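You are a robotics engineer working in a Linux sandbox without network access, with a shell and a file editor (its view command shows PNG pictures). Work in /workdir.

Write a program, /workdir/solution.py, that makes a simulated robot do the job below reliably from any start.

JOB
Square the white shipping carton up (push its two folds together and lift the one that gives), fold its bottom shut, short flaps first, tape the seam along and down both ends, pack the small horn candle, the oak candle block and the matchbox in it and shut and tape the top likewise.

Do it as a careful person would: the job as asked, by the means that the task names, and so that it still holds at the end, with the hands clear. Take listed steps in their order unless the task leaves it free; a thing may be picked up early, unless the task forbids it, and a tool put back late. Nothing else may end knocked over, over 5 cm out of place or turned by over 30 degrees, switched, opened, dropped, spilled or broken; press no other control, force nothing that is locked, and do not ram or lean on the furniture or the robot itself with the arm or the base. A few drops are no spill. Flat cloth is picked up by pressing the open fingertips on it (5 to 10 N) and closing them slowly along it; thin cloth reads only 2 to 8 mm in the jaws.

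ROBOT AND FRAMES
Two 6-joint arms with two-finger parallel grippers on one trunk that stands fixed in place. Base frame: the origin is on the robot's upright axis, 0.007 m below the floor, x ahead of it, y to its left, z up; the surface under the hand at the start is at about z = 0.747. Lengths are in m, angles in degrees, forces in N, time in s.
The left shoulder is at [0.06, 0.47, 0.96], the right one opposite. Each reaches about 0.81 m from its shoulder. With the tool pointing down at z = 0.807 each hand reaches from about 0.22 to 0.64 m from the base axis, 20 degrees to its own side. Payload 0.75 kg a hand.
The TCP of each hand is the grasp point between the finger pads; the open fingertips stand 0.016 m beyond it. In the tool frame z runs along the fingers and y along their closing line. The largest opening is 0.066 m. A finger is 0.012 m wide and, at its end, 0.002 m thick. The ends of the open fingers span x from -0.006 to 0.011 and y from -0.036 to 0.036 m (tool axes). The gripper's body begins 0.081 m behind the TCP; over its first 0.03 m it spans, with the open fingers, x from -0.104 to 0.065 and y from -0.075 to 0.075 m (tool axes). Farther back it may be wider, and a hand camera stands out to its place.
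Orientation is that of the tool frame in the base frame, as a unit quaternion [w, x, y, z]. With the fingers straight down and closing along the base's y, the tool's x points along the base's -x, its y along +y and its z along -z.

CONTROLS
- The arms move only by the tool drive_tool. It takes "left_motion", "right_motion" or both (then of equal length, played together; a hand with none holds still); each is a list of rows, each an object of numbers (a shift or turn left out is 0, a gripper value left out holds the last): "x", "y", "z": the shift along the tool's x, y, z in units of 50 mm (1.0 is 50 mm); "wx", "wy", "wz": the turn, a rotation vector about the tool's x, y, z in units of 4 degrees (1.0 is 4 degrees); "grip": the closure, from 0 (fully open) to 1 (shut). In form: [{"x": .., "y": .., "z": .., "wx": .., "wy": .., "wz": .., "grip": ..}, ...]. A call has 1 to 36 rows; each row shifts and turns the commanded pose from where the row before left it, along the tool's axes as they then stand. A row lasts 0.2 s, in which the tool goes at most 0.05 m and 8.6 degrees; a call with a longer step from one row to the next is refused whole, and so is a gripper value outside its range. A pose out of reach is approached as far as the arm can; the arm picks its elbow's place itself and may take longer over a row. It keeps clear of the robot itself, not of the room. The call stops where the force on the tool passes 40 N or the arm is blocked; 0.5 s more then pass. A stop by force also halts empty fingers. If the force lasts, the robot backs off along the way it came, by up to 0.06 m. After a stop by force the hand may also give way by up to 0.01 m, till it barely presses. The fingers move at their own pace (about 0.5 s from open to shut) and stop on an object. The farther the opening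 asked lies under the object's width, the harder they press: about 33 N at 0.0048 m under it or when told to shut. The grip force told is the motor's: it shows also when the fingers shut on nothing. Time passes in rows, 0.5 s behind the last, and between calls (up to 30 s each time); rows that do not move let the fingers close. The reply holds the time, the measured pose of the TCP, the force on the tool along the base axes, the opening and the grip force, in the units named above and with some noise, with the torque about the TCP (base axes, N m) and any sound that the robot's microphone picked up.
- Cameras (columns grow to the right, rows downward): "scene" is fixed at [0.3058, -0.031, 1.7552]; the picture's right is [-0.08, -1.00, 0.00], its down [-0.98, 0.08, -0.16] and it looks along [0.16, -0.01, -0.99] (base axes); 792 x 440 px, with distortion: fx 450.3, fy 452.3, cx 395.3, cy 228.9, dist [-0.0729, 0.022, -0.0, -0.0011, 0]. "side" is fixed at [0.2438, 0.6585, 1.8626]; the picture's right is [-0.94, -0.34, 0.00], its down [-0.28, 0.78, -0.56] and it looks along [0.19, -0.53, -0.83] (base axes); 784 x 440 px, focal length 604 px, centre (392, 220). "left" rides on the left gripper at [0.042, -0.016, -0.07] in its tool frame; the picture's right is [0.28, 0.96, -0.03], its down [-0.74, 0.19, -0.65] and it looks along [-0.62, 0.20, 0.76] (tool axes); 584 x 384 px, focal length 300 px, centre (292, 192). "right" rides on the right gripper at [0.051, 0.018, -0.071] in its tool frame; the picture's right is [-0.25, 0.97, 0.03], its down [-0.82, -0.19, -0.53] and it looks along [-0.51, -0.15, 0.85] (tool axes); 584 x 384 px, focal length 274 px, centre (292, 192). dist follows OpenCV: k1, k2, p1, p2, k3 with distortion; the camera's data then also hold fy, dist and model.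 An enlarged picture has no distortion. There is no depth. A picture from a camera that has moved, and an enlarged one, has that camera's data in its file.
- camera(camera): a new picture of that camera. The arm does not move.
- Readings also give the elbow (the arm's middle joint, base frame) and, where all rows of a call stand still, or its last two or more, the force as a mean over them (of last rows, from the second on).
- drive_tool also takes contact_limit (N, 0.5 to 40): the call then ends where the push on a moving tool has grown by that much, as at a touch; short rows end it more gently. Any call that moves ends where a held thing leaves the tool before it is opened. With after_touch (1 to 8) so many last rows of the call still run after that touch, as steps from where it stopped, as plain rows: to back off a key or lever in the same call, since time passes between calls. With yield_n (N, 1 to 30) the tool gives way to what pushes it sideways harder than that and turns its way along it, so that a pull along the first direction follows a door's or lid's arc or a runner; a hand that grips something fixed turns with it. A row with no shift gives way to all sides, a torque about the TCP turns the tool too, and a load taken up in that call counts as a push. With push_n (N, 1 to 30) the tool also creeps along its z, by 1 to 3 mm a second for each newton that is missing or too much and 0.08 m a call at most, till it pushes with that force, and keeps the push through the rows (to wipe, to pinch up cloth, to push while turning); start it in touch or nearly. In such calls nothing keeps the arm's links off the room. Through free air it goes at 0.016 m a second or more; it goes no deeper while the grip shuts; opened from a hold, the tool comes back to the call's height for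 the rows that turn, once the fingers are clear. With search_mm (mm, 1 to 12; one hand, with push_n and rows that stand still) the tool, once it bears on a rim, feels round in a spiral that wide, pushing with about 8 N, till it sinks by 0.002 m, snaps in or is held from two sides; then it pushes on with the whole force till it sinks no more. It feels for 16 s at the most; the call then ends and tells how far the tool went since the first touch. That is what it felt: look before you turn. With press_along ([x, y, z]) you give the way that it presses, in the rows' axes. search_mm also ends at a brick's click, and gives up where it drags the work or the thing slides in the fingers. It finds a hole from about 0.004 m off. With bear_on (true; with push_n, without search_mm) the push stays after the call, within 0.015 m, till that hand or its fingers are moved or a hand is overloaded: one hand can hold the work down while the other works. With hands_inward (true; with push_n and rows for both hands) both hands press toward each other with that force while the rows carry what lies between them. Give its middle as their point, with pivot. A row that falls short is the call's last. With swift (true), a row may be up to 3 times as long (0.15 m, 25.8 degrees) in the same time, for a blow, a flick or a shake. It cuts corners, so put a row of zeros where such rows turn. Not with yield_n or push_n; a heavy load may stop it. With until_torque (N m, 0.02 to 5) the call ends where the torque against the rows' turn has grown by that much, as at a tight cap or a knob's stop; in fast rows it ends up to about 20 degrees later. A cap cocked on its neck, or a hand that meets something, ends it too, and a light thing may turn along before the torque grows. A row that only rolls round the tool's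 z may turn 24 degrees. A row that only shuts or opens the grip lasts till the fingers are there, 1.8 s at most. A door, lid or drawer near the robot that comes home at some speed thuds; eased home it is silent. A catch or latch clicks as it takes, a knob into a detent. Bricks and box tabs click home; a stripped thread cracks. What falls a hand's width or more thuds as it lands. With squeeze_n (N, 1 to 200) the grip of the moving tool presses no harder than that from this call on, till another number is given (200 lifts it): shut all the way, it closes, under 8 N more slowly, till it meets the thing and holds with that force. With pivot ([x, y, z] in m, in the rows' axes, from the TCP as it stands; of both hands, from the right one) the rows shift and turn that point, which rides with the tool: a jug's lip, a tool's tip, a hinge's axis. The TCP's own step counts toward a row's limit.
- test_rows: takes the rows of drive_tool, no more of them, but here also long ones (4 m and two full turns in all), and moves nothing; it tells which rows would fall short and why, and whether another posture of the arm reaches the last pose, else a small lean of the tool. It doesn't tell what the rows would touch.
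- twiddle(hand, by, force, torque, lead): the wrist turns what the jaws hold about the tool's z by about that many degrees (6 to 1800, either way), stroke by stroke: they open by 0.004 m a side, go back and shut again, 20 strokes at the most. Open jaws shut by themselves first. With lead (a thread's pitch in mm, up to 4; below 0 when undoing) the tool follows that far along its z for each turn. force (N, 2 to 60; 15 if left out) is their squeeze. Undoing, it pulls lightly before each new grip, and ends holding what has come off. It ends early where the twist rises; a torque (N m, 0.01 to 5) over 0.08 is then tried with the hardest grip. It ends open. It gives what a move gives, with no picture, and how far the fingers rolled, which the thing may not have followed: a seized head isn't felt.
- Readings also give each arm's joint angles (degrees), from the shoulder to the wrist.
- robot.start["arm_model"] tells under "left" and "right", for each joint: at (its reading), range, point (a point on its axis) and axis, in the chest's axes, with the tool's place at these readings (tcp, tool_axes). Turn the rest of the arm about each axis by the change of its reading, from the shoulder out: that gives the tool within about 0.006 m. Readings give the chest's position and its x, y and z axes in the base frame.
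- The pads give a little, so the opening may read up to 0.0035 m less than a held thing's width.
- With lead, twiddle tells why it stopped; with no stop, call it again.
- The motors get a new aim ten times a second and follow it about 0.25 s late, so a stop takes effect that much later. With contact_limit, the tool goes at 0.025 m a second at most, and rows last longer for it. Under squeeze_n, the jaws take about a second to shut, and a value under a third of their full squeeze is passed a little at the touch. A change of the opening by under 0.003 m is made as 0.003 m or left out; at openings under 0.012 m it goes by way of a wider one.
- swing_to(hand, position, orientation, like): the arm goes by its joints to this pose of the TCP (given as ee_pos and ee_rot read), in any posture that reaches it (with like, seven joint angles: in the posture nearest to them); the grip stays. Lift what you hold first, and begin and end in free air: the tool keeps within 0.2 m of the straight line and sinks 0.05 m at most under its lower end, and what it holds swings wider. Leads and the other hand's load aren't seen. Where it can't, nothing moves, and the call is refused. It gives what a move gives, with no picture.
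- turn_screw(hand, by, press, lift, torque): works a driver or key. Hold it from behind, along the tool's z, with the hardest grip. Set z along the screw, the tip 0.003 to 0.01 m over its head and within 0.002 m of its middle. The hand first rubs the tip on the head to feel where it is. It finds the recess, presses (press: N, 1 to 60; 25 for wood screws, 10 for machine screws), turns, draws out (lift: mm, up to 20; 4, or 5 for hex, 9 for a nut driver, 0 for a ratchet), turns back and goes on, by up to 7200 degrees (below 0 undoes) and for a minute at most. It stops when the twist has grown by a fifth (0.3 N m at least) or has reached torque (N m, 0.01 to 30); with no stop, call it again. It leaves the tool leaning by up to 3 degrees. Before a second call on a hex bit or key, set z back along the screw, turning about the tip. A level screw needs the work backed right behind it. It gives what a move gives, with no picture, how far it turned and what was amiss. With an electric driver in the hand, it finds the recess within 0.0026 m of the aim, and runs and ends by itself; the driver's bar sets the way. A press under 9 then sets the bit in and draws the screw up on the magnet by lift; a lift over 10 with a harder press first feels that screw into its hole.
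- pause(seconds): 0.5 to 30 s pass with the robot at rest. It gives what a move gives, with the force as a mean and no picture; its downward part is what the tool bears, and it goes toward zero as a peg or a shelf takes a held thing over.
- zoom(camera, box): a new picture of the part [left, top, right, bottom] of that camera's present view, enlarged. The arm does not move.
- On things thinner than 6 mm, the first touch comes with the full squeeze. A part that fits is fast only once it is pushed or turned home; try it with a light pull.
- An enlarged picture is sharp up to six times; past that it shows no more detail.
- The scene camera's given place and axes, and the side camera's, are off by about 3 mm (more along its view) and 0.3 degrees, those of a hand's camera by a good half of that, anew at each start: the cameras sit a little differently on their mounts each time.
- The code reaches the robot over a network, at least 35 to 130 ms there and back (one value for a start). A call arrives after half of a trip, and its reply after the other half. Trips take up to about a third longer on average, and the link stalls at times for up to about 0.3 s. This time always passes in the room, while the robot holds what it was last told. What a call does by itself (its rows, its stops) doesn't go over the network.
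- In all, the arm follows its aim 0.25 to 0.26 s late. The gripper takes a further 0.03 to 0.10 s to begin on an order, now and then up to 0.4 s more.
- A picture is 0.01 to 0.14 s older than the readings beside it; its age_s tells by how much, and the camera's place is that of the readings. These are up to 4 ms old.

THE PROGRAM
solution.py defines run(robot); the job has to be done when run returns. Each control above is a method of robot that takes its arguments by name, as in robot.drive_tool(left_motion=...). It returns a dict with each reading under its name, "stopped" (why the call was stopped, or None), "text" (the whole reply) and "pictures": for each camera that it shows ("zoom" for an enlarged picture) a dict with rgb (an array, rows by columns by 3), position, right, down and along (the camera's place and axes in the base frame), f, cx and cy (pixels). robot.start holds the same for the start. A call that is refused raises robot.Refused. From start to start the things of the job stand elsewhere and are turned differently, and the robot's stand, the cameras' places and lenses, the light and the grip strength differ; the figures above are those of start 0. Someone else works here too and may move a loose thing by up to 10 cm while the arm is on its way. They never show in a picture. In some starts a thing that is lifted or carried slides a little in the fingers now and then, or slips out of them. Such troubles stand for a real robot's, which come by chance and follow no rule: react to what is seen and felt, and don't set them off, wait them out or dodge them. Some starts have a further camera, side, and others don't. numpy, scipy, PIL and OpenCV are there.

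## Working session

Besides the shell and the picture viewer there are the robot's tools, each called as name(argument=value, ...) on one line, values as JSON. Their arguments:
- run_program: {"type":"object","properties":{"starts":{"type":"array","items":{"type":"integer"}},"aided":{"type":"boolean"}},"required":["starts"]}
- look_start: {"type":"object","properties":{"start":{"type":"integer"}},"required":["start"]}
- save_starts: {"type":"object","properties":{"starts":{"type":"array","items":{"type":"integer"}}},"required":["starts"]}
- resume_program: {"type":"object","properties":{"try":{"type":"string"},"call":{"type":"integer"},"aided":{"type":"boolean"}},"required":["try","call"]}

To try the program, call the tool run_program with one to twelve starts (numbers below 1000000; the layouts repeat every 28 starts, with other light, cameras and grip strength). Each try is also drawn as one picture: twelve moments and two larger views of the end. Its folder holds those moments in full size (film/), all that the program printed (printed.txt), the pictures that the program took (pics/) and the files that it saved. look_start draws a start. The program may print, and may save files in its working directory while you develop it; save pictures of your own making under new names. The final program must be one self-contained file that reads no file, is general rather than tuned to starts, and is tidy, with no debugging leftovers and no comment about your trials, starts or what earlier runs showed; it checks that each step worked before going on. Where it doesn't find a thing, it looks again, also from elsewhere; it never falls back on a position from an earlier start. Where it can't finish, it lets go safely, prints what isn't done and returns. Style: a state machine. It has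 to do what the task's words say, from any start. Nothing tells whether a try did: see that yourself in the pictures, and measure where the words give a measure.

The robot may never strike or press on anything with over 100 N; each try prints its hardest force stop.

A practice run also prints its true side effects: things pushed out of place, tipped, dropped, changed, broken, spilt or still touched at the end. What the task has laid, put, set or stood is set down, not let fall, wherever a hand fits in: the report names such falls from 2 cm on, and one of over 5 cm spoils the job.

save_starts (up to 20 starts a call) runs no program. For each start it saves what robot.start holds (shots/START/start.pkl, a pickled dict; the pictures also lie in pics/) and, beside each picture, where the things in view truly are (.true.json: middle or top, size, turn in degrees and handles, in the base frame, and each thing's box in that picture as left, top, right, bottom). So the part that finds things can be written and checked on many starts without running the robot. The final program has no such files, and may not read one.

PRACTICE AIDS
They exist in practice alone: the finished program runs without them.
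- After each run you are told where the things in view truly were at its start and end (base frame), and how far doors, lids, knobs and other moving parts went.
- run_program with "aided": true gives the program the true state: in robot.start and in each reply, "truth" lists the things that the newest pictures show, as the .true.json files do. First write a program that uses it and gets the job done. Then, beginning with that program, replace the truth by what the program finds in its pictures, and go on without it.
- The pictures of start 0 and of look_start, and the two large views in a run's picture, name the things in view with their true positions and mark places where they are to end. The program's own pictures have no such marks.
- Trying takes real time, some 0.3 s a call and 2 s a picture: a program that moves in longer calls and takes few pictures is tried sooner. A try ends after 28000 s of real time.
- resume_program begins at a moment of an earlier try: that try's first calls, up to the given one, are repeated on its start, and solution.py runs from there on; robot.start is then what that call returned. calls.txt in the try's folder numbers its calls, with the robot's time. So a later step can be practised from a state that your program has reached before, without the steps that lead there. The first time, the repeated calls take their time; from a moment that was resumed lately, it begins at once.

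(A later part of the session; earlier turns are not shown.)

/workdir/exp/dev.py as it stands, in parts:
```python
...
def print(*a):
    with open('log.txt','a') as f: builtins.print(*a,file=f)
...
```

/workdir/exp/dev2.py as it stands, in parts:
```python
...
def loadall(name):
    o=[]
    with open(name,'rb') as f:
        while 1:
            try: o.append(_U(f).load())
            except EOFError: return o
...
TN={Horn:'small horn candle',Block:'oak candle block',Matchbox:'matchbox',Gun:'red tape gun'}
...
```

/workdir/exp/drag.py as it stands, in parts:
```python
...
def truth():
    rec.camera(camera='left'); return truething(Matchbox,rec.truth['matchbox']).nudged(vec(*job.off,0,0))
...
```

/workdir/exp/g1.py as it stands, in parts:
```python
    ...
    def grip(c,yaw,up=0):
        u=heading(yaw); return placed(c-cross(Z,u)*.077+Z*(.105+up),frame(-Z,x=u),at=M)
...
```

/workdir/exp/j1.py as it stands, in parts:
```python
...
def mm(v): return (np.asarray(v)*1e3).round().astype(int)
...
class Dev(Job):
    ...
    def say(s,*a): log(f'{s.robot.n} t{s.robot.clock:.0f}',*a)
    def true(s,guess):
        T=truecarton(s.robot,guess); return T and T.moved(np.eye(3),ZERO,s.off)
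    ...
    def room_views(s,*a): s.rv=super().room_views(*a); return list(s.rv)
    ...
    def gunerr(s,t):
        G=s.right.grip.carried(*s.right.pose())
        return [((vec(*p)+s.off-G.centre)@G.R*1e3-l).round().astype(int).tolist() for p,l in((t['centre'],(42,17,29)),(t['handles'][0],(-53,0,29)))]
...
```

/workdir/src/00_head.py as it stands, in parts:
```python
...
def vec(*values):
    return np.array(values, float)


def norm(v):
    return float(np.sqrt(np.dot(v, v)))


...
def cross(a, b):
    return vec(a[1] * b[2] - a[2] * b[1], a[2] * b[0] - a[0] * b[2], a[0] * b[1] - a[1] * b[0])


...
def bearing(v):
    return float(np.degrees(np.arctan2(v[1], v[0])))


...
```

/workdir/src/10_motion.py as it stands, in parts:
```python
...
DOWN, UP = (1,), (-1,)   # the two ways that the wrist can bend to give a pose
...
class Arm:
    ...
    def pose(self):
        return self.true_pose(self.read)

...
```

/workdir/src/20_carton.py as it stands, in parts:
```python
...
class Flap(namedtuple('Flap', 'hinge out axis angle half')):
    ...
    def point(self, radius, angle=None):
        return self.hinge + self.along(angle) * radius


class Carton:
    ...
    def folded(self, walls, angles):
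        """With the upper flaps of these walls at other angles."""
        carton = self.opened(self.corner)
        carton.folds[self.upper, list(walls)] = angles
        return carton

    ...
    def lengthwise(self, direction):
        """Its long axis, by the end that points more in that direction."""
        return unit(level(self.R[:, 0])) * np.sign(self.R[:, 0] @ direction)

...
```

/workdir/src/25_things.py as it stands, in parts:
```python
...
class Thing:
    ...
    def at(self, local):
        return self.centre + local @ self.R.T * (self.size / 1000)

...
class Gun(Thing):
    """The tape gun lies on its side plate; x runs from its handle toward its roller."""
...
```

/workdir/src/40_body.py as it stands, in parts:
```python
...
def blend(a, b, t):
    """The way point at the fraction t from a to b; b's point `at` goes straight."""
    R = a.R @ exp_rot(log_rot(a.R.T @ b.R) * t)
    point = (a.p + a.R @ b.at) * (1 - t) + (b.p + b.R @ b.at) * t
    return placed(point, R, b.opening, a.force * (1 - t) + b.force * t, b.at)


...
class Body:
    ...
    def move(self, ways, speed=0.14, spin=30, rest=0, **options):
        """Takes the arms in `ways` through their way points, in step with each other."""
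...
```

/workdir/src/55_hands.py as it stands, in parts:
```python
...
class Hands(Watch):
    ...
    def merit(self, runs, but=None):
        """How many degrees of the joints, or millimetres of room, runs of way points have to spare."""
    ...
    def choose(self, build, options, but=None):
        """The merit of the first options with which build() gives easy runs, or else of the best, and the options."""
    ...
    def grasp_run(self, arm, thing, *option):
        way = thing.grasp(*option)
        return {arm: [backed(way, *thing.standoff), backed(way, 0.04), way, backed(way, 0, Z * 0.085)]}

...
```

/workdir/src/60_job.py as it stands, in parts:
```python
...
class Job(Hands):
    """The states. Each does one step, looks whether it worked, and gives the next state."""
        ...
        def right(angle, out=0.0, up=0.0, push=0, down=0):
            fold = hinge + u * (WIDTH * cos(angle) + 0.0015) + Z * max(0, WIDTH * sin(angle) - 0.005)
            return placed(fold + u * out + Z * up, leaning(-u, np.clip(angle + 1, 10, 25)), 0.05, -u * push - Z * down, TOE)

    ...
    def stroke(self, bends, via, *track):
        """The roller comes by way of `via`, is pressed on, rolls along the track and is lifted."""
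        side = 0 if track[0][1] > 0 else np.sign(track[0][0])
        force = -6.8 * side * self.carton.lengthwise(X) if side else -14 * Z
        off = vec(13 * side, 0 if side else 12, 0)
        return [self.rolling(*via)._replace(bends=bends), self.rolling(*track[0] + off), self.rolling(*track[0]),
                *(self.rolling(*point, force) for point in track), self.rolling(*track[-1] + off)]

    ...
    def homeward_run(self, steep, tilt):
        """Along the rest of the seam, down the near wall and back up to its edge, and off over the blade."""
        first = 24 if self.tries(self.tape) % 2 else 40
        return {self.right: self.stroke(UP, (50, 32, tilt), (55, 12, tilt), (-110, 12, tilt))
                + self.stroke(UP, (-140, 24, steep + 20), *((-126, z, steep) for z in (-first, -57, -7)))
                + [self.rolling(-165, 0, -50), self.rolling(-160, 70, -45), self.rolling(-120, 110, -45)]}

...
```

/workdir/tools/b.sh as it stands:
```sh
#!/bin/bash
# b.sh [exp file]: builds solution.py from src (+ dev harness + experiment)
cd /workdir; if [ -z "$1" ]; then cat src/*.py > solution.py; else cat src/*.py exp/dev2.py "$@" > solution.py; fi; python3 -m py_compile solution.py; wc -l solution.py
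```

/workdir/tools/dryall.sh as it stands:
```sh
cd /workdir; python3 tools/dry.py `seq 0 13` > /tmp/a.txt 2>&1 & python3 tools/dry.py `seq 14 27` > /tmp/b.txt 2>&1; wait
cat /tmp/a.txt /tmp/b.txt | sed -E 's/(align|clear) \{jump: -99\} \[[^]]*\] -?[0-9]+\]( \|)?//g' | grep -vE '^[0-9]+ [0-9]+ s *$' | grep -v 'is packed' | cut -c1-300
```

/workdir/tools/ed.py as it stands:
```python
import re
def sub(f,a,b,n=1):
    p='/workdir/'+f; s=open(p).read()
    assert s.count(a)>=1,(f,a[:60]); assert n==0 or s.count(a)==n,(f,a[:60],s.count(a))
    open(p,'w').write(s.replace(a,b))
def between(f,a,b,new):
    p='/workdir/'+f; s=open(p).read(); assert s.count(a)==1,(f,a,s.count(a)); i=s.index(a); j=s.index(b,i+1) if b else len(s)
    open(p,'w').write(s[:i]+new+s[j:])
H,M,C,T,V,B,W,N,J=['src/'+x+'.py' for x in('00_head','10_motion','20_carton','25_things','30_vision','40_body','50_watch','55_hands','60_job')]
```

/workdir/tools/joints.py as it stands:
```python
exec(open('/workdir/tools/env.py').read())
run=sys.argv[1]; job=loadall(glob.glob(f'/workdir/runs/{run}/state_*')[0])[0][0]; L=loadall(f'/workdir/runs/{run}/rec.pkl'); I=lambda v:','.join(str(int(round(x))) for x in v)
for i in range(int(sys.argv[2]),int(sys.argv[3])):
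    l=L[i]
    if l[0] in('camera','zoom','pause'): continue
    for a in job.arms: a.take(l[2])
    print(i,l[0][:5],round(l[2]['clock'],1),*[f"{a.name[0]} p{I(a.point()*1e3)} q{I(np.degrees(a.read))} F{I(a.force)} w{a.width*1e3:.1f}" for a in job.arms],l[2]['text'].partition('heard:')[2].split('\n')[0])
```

```bash
cd /workdir && cat > exp/nw.py <<'E'
r=job.right; G=loadall('/workdir/runs/075_start317/guns.pkl')[3]; r.grip=G[2]; job.carton=C=G[6].folded(range(4),90); job.state='x'
u=C.lengthwise(X); F=np.array([u,cross(Z,u),Z])
opt=job.choose(job.homeward_run,[range(-74,-54,2),(-14,-20,-26,-32)]); job.say(opt)
st=job.homeward_run(*opt[1])[r][6:-3]
def note(tag):
    h=job.heard; job.room_views(C.lid-u*.17-Z*.03,.14); t=rec.truth.get(TN[Gun]); T=job.true(C)
    job.say(tag,mm(F@(r.point(r.grip.at(Gun.roller+Z*29))-C.lid)),r.width,h,t and job.gunerr(t),(F@r.force).round(),(F@r.torque).round(2),T and mm(F@(T.centre-C.centre)))
job.move({r:st[1]}); note('hover')
for a,b in zip(st[1:],st[2:]):
    for t in (.5,1):
        w=blend(a,b,t); job.move({r:w._replace(force=w.force*1.15)},.04); note(f'{mm(F@(w.p+w.R@w.at-C.lid))} {norm(w.force):.1f}')
E
echo x_nw > exp/aid.txt
```

```text
(no output)
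```

resume_program(try="075_start317", call=862, aided=true)

```text
start 317: the program ran to its end; ended at 1426 s after 36 calls; force stops 0; side effects: order box front top is still touched; order gun is still touched; picture: runs/076_start317/film.png
truly, at the start (base frame, m): white shipping carton middle [0.458, -0.079, 0.733], turned -102.0 degrees; small horn candle middle [0.353, 0.104, 0.745], turned 84.0 degrees; white shipping carton inside top [0.414, -0.07, 0.81], turned -102.0 degrees; oak candle block middle [0.477, 0.131, 0.751], turned -123.0 degrees; matchbox middle [0.627, 0.124, 0.743], turned 179.0 degrees; white shipping carton back bottom flap middle [0.34, -0.207, 0.743], turned to 0.0 degrees (shut 90.0, open 0.0); white shipping carton front bottom flap middle [0.371, -0.061, 0.733], turned to 0.0 degrees (shut 90.0, open 0.0); white shipping carton left bottom flap middle [0.382, -0.027, 0.74], turned to 0.0 degrees (shut 90.0, open 0.0); white shipping carton back wall middle [0.427, -0.226, 0.743], turned to 178.0 degrees (shut 90.0, open 0.0); white shipping carton left wall middle [0.465, -0.045, 0.74], turned to 2.0 degrees (shut 90.0, open 0.0); white shipping carton back top flap middle [0.514, -0.244, 0.743], turned to 0.0 degrees (shut 90.0, open 0.0); white shipping carton front top flap middle [0.544, -0.097, 0.733], turned to 0.0 degrees (shut 90.0, open 0.0); white shipping carton left top flap middle [0.548, -0.062, 0.74], turned to 0.0 degrees (shut 90.0, open 0.0); folded blue t-shirt middle [0.437, 0.318, 0.763], turned -93.0 degrees; folded blue t-shirt middle [0.447, 0.321, 0.742], turned -95.0 degrees; red tape gun middle [0.433, -0.446, 0.761], turned -27.0 degrees
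truly, at the end (base frame, m): white shipping carton middle [0.472, -0.044, 0.784], turned -40.0 degrees; small horn candle middle [0.394, -0.102, 0.75], turned 46.0 degrees; white shipping carton inside top [0.423, -0.103, 0.74], turned -40.0 degrees; oak candle block middle [0.434, -0.07, 0.756], turned 142.0 degrees; matchbox middle [0.496, -0.113, 0.75], turned 141.0 degrees; white shipping carton front top flap middle [0.448, -0.073, 0.835], turned to 90.3 degrees (shut 90.0, open 0.0); red tape gun middle [0.227, 0.071, 0.944], turned -42.0 degrees; white shipping carton left top flap middle [0.37, -0.056, 0.831], turned to 90.3 degrees (shut 90.0, open 0.0); white shipping carton back top flap middle [0.403, -0.136, 0.835], turned to 90.2 degrees (shut 90.0, open 0.0); white shipping carton left wall middle [0.34, -0.033, 0.784], turned to 87.4 degrees (shut 90.0, open 0.0); white shipping carton front bottom flap middle [0.448, -0.073, 0.733], turned to 90.0 degrees (shut 90.0, open 0.0); white shipping carton left bottom flap middle [0.37, -0.056, 0.737], turned to 89.7 degrees (shut 90.0, open 0.0); white shipping carton back wall middle [0.379, -0.166, 0.784], turned to 92.6 degrees (shut 90.0, open 0.0); white shipping carton back bottom flap middle [0.403, -0.136, 0.733], turned to 90.0 degrees (shut 90.0, open 0.0); carton leaflet middle [0.782, -0.095, 0.864], turned -98.0 degrees; folded blue t-shirt middle [0.437, 0.318, 0.763], turned -93.0 degrees
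truly, parts that move: white shipping carton back bottom flap turns from 90 (shut) to 0 (open) degrees: 0 at the start, -7.1 to 90.3 on the way, 90 at the end; white shipping carton front bottom flap turns from 90 (shut) to 0 (open) degrees: 0 at the start, -0.5 to 90.3 on the way, 90 at the end; white shipping carton left bottom flap turns from 90 (shut) to 0 (open) degrees: 0 at the start, -0.5 to 148.1 on the way, 89.7 at the end; white shipping carton back wall turns from 90 (shut) to 0 (open) degrees: 178 at the start, 45 to 178 on the way, 92.6 at the end; white shipping carton left wall turns from 90 (shut) to 0 (open) degrees: 2 at the start, 2 to 135 on the way, 87.4 at the end; white shipping carton back top flap turns from 90 (shut) to 0 (open) degrees: 0 at the start, -39.3 to 90.3 on the way, 90.2 at the end; white shipping carton front top flap turns from 90 (shut) to 0 (open) degrees: 0 at the start, -39 to 90.3 on the way, 90.3 at the end; white shipping carton left top flap turns from 90 (shut) to 0 (open) degrees: 0 at the start, -42.4 to 148.8 on the way, 90.3 at the end
```

```bash
cd /workdir && cat runs/076*/log.txt | cut -c1-200; ls runs/076*/pics | grep png | tr '\n' ' '
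```

```text
3 t1411 (5, (-60, -14))
6 t1412 hover [-138    0  -37] 0.0218  [[-2, -1, -4], [0, -2, -5]] [-13.  12.  -8.] [0.09 0.02 0.02] [8 0 0]
9 t1414 [-133    0  -40] 0.0 [-132    0  -39] 0.0218  [[-3, 0, -4], [-1, -1, -5]] [-14.  11. -11.] [-0.11  0.23 -0.17] [8 0 0]
12 t1415 [-126    0  -40] 0.0 [-126    1  -39] 0.0218  [[-2, -1, -4], [0, -1, -5]] [-12.  12. -11.] [-0.12  0.21 -0.18] [8 0 0]
  ! 13 heard: rip
15 t1416 [-126    0  -40] 3.4 [-115    2  -37] 0.0218  rip [[-2, -1, -4], [0, -1, -5]] [-9.  6. -9.] [ 0.02  0.43 -0.07] [10  0  0]
18 t1417 [-126    0  -40] 6.8 [-103    3  -38] 0.0218  [[-2, -1, -3], [0, -1, -5]] [-8.  8. -9.] [0.02 0.74 0.12] [22  1  0]
21 t1418 [-126    0  -49] 6.8 [-101    2  -47] 0.0222  [[-2, -1, -4], [0, -1, -5]] [ 1. -5.  0.] [ 0.04  0.49 -0.14] [23  1  0]
24 t1420 [-126    0  -57] 6.8 [-100    1  -55] 0.0218  [[-2, -2, -4], [-1, -1, -6]] [-2. -1.  0.] [-0.12  0.44 -0.27] [24  1  0]
27 t1422 [-126    0  -32] 6.8 [-99   0 -30] 0.0222  [[-1, -1, -3], [0, 1, -5]] [ -2.   0. -11.] [0.16 0.64 0.24] [24  1  0]
30 t1423 [-126    0   -7] 6.8 [-99   1  -4] 0.0222  [[-2, -2, -3], [-1, 0, -6]] [ -1.  -0. -12.] [0.19 0.58 0.23] [24  1  0]
33 t1424 [-133    0   -7] 3.4 [-116    1   -3] 0.0222  [[-2, -3, -3], [-2, -1, -4]] [ 10. -12.  -2.] [0.16 0.29 0.04] [24  1  0]
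36 t1426 [-139    0   -7] 0.0 [-140   -1   -5] 0.0222  [[-2, -3, -3], [-1, 0, -5]] [ 12. -11.  -2.] [0.12 0.28 0.19] [24  1  0]
926_zoom.png 927_zoom.png 929_zoom.png 930_zoom.png 932_zoom.png 933_zoom.png 935_zoom.png 936_zoom.png 938_zoom.png 939_zoom.png 941_zoom.png 942_zoom.png 944_zoom.png 945_zoom.png 947_zoom.png 948_zoom.png 950_zoom.png 951_zoom.png 953_zoom.png 954_zoom.png 956_zoom.png 957_zoom.png 
```

```bash
cd /workdir && sed -i 's/^job.move({r:st\[1\]}); note/l=job.left; job.move({l:l.way._replace(at=HEEL,force=-Z*20)},.06)\n&/' exp/nw.py && tail -5 exp/nw.py
```

```text
l=job.left; job.move({l:l.way._replace(at=HEEL,force=-Z*20)},.06)
job.move({r:st[1]}); note('hover')
for a,b in zip(st[1:],st[2:]):
    for t in (.5,1):
        w=blend(a,b,t); job.move({r:w._replace(force=w.force*1.15)},.04); note(f'{mm(F@(w.p+w.R@w.at-C.lid))} {norm(w.force):.1f}')
```

resume_program(try="075_start317", call=862, aided=true)

```text
start 317: the program ran to its end; ended at 1427 s after 37 calls; force stops 0; side effects: order box front top is still touched; order gun is still touched; picture: runs/077_start317/film.png
truly, at the start (base frame, m): white shipping carton middle [0.458, -0.079, 0.733], turned -102.0 degrees; small horn candle middle [0.353, 0.104, 0.745], turned 84.0 degrees; white shipping carton inside top [0.414, -0.07, 0.81], turned -102.0 degrees; oak candle block middle [0.477, 0.131, 0.751], turned -123.0 degrees; matchbox middle [0.627, 0.124, 0.743], turned 179.0 degrees; white shipping carton back bottom flap middle [0.34, -0.207, 0.743], turned to 0.0 degrees (shut 90.0, open 0.0); white shipping carton front bottom flap middle [0.371, -0.061, 0.733], turned to 0.0 degrees (shut 90.0, open 0.0); white shipping carton left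 bottom flap middle [0.382, -0.027, 0.74], turned to 0.0 degrees (shut 90.0, open 0.0); white shipping carton back wall middle [0.427, -0.226, 0.743], turned to 178.0 degrees (shut 90.0, open 0.0); white shipping carton left wall middle [0.465, -0.045, 0.74], turned to 2.0 degrees (shut 90.0, open 0.0); white shipping carton back top flap middle [0.514, -0.244, 0.743], turned to 0.0 degrees (shut 90.0, open 0.0); white shipping carton front top flap middle [0.544, -0.097, 0.733], turned to 0.0 degrees (shut 90.0, open 0.0); white shipping carton left top flap middle [0.548, -0.062, 0.74], turned to 0.0 degrees (shut 90.0, open 0.0); folded blue t-shirt middle [0.437, 0.318, 0.763], turned -93.0 degrees; folded blue t-shirt middle [0.447, 0.321, 0.742], turned -95.0 degrees; red tape gun middle [0.433, -0.446, 0.761], turned -27.0 degrees
truly, at the end (base frame, m): white shipping carton middle [0.46, -0.035, 0.784], turned -40.0 degrees; white shipping carton front top flap middle [0.435, -0.064, 0.834], turned to 90.3 degrees (shut 90.0, open 0.0); red tape gun middle [0.222, 0.07, 0.941], turned -48.0 degrees; white shipping carton left top flap middle [0.358, -0.047, 0.831], turned to 90.3 degrees (shut 90.0, open 0.0); white shipping carton back top flap middle [0.39, -0.127, 0.835], turned to 90.2 degrees (shut 90.0, open 0.0); white shipping carton front bottom flap middle [0.435, -0.064, 0.733], turned to 90.0 degrees (shut 90.0, open 0.0); white shipping carton left wall middle [0.327, -0.023, 0.784], turned to 87.4 degrees (shut 90.0, open 0.0); white shipping carton left bottom flap middle [0.358, -0.047, 0.737], turned to 89.7 degrees (shut 90.0, open 0.0); white shipping carton back wall middle [0.366, -0.156, 0.784], turned to 92.6 degrees (shut 90.0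, open 0.0); white shipping carton right wall middle [0.498, -0.168, 0.784], turned to 87.4 degrees (shut 90.0, open 0.0); carton leaflet middle [0.782, -0.095, 0.864], turned -98.0 degrees; folded blue t-shirt middle [0.437, 0.318, 0.763], turned -93.0 degrees; folded blue t-shirt middle [0.447, 0.321, 0.742], turned -95.0 degrees; blue t-shirt middle [0.712, 0.288, 0.763], its own corners (two of the hem, then the upper outer ends) [[0.792, 0.287, 0.733], [0.719, 0.284, 0.733], [0.67, 0.39, 0.733], [0.762, 0.208, 0.733]], the middle of its top edge [0.631, 0.317, 0.737], 20% lying open
truly, parts that move: white shipping carton back bottom flap turns from 90 (shut) to 0 (open) degrees: 0 at the start, 0 to 0 on the way, 0 at the end; white shipping carton front bottom flap turns from 90 (shut) to 0 (open) degrees: 0 at the start, 0 to 90 on the way, 90 at the end; white shipping carton left bottom flap turns from 90 (shut) to 0 (open) degrees: 0 at the start, 0 to 89.7 on the way, 89.7 at the end; white shipping carton back wall turns from 90 (shut) to 0 (open) degrees: 178 at the start, 92.6 to 178 on the way, 92.6 at the end; white shipping carton left wall turns from 90 (shut) to 0 (open) degrees: 2 at the start, 2 to 87.4 on the way, 87.4 at the end; white shipping carton back top flap turns from 90 (shut) to 0 (open) degrees: 0 at the start, 0 to 90.3 on the way, 90.2 at the end; white shipping carton front top flap turns from 90 (shut) to 0 (open) degrees: 0 at the start, 0 to 90.3 on the way, 90.3 at the end; white shipping carton left top flap turns from 90 (shut) to 0 (open) degrees: 0 at the start, 0 to 90.3 on the way, 90.3 at the end
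```

```bash
cd /workdir && cat runs/077*/log.txt | cut -c1-200
```

```text
3 t1411 (5, (-60, -14))
7 t1414 hover [-138    2  -38] 0.0218  [[-2, -1, -4], [-1, -1, -5]] [-10.  10.  -9.] [0.09 0.07 0.01] [8 0 0]
10 t1415 [-133    0  -40] 0.0 [-132    2  -37] 0.0218  [[-2, -1, -4], [-1, -1, -6]] [-13.  12.  -9.] [-0.11  0.23 -0.2 ] [8 0 0]
13 t1416 [-126    0  -40] 0.0 [-126    2  -38] 0.0218  [[-2, -2, -4], [0, -1, -5]] [-13.  11. -10.] [-0.14  0.26 -0.2 ] [8 0 0]
16 t1418 [-126    0  -40] 3.4 [-116    3  -38] 0.0222  [[-2, -2, -4], [-1, 0, -5]] [ -7.   6. -10.] [0.03 0.61 0.17] [8 0 0]
19 t1419 [-126    0  -40] 6.8 [-110    4  -38] 0.0226  [[0, -4, -2], [0, 2, -8]] [-12.  10. -10.] [0.09 0.77 0.24] [8 0 0]
22 t1420 [-126    0  -49] 6.8 [-108    1  -47] 0.023  [[-2, -5, -1], [0, 2, -8]] [-3. -2.  0.] [-0.15  0.51 -0.23] [8 0 0]
25 t1421 [-126    0  -57] 6.8 [-107    1  -54] 0.023  [[-1, -5, -1], [-1, 2, -8]] [-3. -2.  0.] [-0.14  0.51 -0.26] [8 0 0]
28 t1423 [-126    0  -32] 6.8 [-103    0  -31] 0.0234  [[-3, -4, 0], [-2, 6, -10]] [ -3.   2. -12.] [0.19 0.7  0.12] [8 0 0]
31 t1425 [-126    0   -7] 6.8 [-103    3   -4] 0.0234  [[-1, -6, 1], [-1, 4, -10]] [ -3.   1. -11.] [0.17 0.69 0.23] [8 0 0]
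34 t1426 [-133    0   -7] 3.4 [-116    1   -4] 0.0234  [[-3, -7, 1], [-2, 3, -9]] [ 10. -11.  -2.] [0.21 0.26 0.14] [8 0 0]
37 t1427 [-139    0   -7] 0.0 [-142   -1   -5] 0.0234  [[-2, -7, 1], [-1, 4, -10]] [ 12. -12.  -2.] [0.21 0.24 0.01] [8 0 0]
```

```bash
cd /workdir && cat > /tmp/e.py <<'E'
exec(open('/workdir/tools/ed.py').read())
sub(J,'''        return {self.right: self.stroke(UP, (50, 32, tilt), (55, 12, tilt), (-110, 12, tilt))
                + self.stroke(UP, (-140, 24, steep + 20), *((-126, z, steep) for z in (-first, -57, -7)))
''','''        wall = [(-126, -depth, max(-74, steep - (57 - depth) / 4)) for depth in (first, 57, 7)]
        return {self.right: self.stroke(UP, (50, 32, tilt), (55, 12, tilt), (-110, 12, tilt))
                + self.stroke(UP, (-140, 24, steep + 20), *wall)
''')
E
python3 /tmp/e.py; cat > /tmp/t.py <<'E'
exec(open('/workdir/tools/env.py').read())
for r in sorted(glob.glob('/workdir/runs/07[15]_*')):
    S=sorted(glob.glob(r+'/state_*_tape_*'),key=lambda f:int(f.split('state_')[1].split('_')[0])); G=loadall(r+'/guns.pkl'); out=[]
    for f,g in ((S[0],G[0]),(S[-1],G[-1])):
        j=loadall(f)[0][0]; j.right.grip=g[2]; j.carton=g[6].folded(range(4),90); j.failures=Counter()
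        m,o=Job.choose(j,j.homeward_run,[range(-74,-54,2),(-14,-20,-26,-32)]); out.append((round(m,1),o))
    print(r[-3:],round(j.table,3),out)
E
python3 /tmp/t.py
```

```text
221 0.74 [(5, (-74, -20)), (5, (-64, -20))]
223 0.748 [(5, (-74, -20)), (5, (-64, -20))]
227 0.748 [(5, (-74, -20)), (5, (-66, -20))]
228 0.746 [(5, (-74, -20)), (5, (-64, -20))]
246 0.745 [(5, (-74, -26)), (5, (-64, -20))]
248 0.747 [(5, (-74, -20)), (5, (-68, -20))]
257 0.74 [(5, (-74, -20)), (4.5, (-66, -20))]
315 0.738 [(5, (-74, -20)), (5, (-62, -20))]
316 0.736 [(5, (-74, -20)), (5, (-62, -20))]
317 0.73 [(5, (-74, -20)), (5, (-60, -20))]
318 0.745 [(5, (-74, -20)), (5, (-66, -14))]
319 0.737 [(5, (-74, -20)), (5, (-62, -20))]
320 0.736 [(5, (-74, -20)), (5, (-62, -20))]
321 0.743 [(5, (-74, -20)), (5, (-66, -20))]
```

```bash
cd /workdir && grep -v "^  !" runs/075_start321/log.txt | awk '($1<235 || ($1>600 && $1<730))' | cut -c1-150; cat > /tmp/t.py <<'E'
exec(open('/workdir/tools/env.py').read())
L=loadall('/workdir/runs/075_start321/rec.pkl'); last=None
for i,(n,k,r) in enumerate(L):
    for t in r.get('truth') or []:
        if t['name']=='matchbox':
            c=np.array(t['centre'])
            if last is None or norm(c-last)>.004: print(i,c,t.get('turn',t.get('yaw')))
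            last=c
E
python3 /tmp/t.py | tr '\n' ';'
```

```text
0 t0 take_stock
58 t84 flat [ 439 -184  749] y-74 th2 [0 0 0 0 0 0 0 0] off [-5  0 -1] table 0.7426 ['scene', 'side']
58 t84 clear
79 t129 clear
100 t159 clear
115 t177 TROUBLE the matchbox is not in the jaws ['park', 'pick', 'check_grip']
115 t177 recover
127 t193  see [ 439 -184  749] y-73 th2 [0 0 0 0 0 0 0 0] 0.79/217 d[ 0 -1 -1] r[ 0  0 -1] c0 f[-2  0  0 -1]
134 t199   refind Matchbox [ 649 -109  744] 151 [-0.9  1.5  1. ] y-0.7 k1.011
134 t199 clear
153 t222 TROUBLE stopped in row 7 (right hand): the held thing left the tool; the commanded pose is now the measured one ['park', 'pick', 'move', 'pla
153 t222 recover
164 t234  see [ 439 -184  749] y-73 th2 [0 0 0 0 0 0 0 0] 0.74/216 d[ 0 -1  0] r[ 0  0 -1] c0 f[-3  0  0 -1]
171 t240   refind Matchbox [ 648 -103  743] 162 [0.1 1.8 0.2] y-0.7 k1.016
171 t240 clear
192 t269 clear
221 t314 clear
221 t314 align
613 t970  see [386 -44 795] y-89 th87 [ 90  90  90  90 -21 -22 -21 -22] 0.82/49 d[ 0 -1  1] r[0 0 0] c0 f[1 0 1 1]
620 t990 pack
637 t1010  see [385 -44 795] y-89 th87 [ 90  90  90  90 -21 -22 -21 -22] 0.69/69 d[ 0 -1  1] r[0 0 0] c1 f[0 1 1 2]
646 t1034 pack
650 t1040   close Matchbox [597 468 744] 0 [ 4.  -5.1  1. ] y-0.4 k0.985
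662 t1053 TROUBLE stopped in row 5 (left hand): the held thing left the tool; the commanded pose is now the measured one ['pick', 'move', 'play', 'pla
662 t1053 recover
674 t1067  see [383 -43 795] y-89 th87 [ 90  90  90  90 -21 -22 -21 -22] 0.70/161 d[0 1 1] r[0 0 0] c0 f[1 0 1 0]
678 t1074   refind Matchbox [598 474 740] 1 [ 4.7 -0.3 -2.3] y-0.3 k1.020
678 t1074 flare
678 t1074 pack
696 t1091  see [383 -43 796] y-89 th87 [ 90  90  90  90 -21 -22 -21 -22] 0.73/61 d[ 0 -1  1] r[0 0 0] c1 f[1 0 1 2]
701 t1108 pack
708 t1112  see [383 -43 795] y-89 th87 [ 90  90  90  90 -21 -22 -21 -22] 0.67/159 d[1 0 1] r[0 0 0] c0 f[1 0 1 0]
708 t1112 fold_short
727 t1160  see [383 -43 795] y-89 th87 [ 90  90  90  90 -21  93 -21  92] 0.66/216 d[0 0 0] r[0 0 0] c-0 f[0 0 1 0]
727 t1160 fold_long
0 [ 0.62  -0.125  0.755] 137.0;115 [ 0.638 -0.117  0.755] 149.0;117 [ 0.646 -0.111  0.755] 153.0;118 [ 0.654 -0.107  0.755] 152.0;150 [ 0.661 -0.106  0.756] 158.0;151 [ 0.653 -0.101  0.755] 163.0;187 [ 0.658 -0.1    0.756] 172.0;188 [ 0.657 -0.101  0.84 ] 172.0;189 [0.419 0.056 0.842] 167.0;190 [0.419 0.056 0.756] 167.0;216 [0.421 0.054 0.844] 167.0;217 [0.551 0.357 0.925] -46.0;218 [0.598 0.473 0.845] 0.0;219 [0.598 0.473 0.761] 0.0;220 [0.598 0.473 0.755] 0.0;691 [0.598 0.477 0.84 ] 1.0;697 [ 0.42  -0.015  0.96 ] -89.0;698 [ 0.422 -0.086  0.85 ] -89.0;699 [ 0.423 -0.102  0.77 ] -89.0;700 [ 0.426 -0.102  0.763] -88.0;740 [ 0.479 -0.095  0.763] -40.0;
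```

```bash
cd /workdir && python3 tools/joints.py 075_start321 108 119 | cut -d' ' -f1,2,9-; python3 tools/joints.py 075_start321 146 152 | cut -d' ' -f1,2,9-;  python3 tools/joints.py 075_start321 184 189 | cut -d' ' -f1,2,9-; cat > /tmp/t.py <<'E'
exec(open('/workdir/tools/env.py').read())
for n in (100,134,171):
    j=loadall(glob.glob(f'/workdir/runs/075_start321/state_{n}_clear*')[0])[0][0]; kind=Matchbox; pose=j.things[kind]
    askews = sorted({0, *kind.play, *-vec(*kind.play)}, key=abs)
    turns = [turned + half + askew for askew in askews for half in (0, 180) for turned in kind.turns]
    options = turns, (25, 10, 40, 54), (0, 8, -8, 14, -14)
    print(pose.centre,bearing(pose.R[:,0]),pose.size,[Job.choose(j,lambda *o: j.grasp_run(a, pose, *o), options, kind) for a in j.arms])
E
python3 /tmp/t.py
```

```text
108 drive r p579,-115,792 q39,49,66,-20,40,76 F13,11,-5 w66.0 
113 drive r p578,-116,792 q39,49,67,-20,39,76 F14,10,-4 w66.0 
114 drive r p594,-112,758 q38,55,60,-20,39,75 F-13,-10,4 w66.0 
115 drive r p601,-112,762 q38,56,59,-20,39,75 F-1,0,5 w25.5 
116 swing r p601,-113,763 q38,56,59,-20,39,75 F-5,-3,4 w21.4 
117 swing r p602,-112,763 q38,56,59,-20,39,75 F0,0,1 w12.6 
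118 drive r p602,-112,764 q38,55,59,-20,39,75 F2,1,0 w0.0 
147 drive r p605,-105,786 q40,50,71,-44,26,86 F-2,-4,2 w66.0 
148 drive r p604,-103,786 q40,50,71,-44,26,86 F10,7,-6 w66.0 
149 drive r p628,-97,757 q39,58,61,-40,27,81 F-10,-8,6 w66.0 
150 drive r p630,-97,758 q39,58,61,-41,26,82 F-2,-2,3 w52.4 
151 drive r p628,-96,824 q39,51,61,-33,32,73 F-4,-3,-1 w31.5 
185 drive r p602,-104,783 q39,49,72,-37,22,67 F-3,-2,-2 w66.0 
186 drive r p629,-99,752 q37,58,61,-32,24,62 F-12,-9,4 w66.0 
187 drive r p631,-98,754 q37,58,61,-33,24,62 F-7,-4,3 w52.5 
188 drive r p630,-99,838 q37,49,62,-25,31,53 F-2,-1,-6 w52.5 
[ 0.6146 -0.1267  0.743 ] 136.3742475109775 1.0110449899630862 [(-90, (0, 25, 0)), (5, (203, 25, 14))]
[ 0.6493 -0.1089  0.7437] 151.2592841529741 1.0107857002568228 [(-90, (0, 25, 0)), (5, (203, 40, 14))]
[ 0.6476 -0.1029  0.7429] 162.26026029881018 1.0161407953924984 [(-90, (0, 25, 0)), (5, (203, 40, 8))]
```

```bash
cd /workdir && cat > /tmp/t.py <<'E'
exec(open('/workdir/tools/env.py').read())
for n in (100,134):
    j=loadall(glob.glob(f'/workdir/runs/075_start321/state_{n}_clear*')[0])[0][0]; kind=Matchbox; pose=j.things[kind]
    print([(o,round(m)) for o in itertools.product((180,190,203),(25,10,40,54),(0,8,14)) if (m:=j.merit(j.grasp_run(j.right,pose,*o),kind))>-1])
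E
python3 /tmp/t.py
```

```text
[((180, 25, 14), 0), ((190, 25, 14), 4), ((190, 40, 14), 2), ((203, 25, 8), 3), ((203, 25, 14), 7), ((203, 10, 14), 1), ((203, 40, 0), -1), ((203, 40, 8), 4), ((203, 40, 14), 1)]
[((190, 40, 14), 0), ((203, 25, 14), 1), ((203, 40, 8), 3), ((203, 40, 14), 6), ((203, 54, 14), -1)]
```

```bash
cd /workdir && echo probe > exp/aid.txt && bash tools/b.sh exp/j1.py; python3 tools/smoke.py 3 | tail -1; bash tools/dryall.sh
```

```text
2589 solution.py
```

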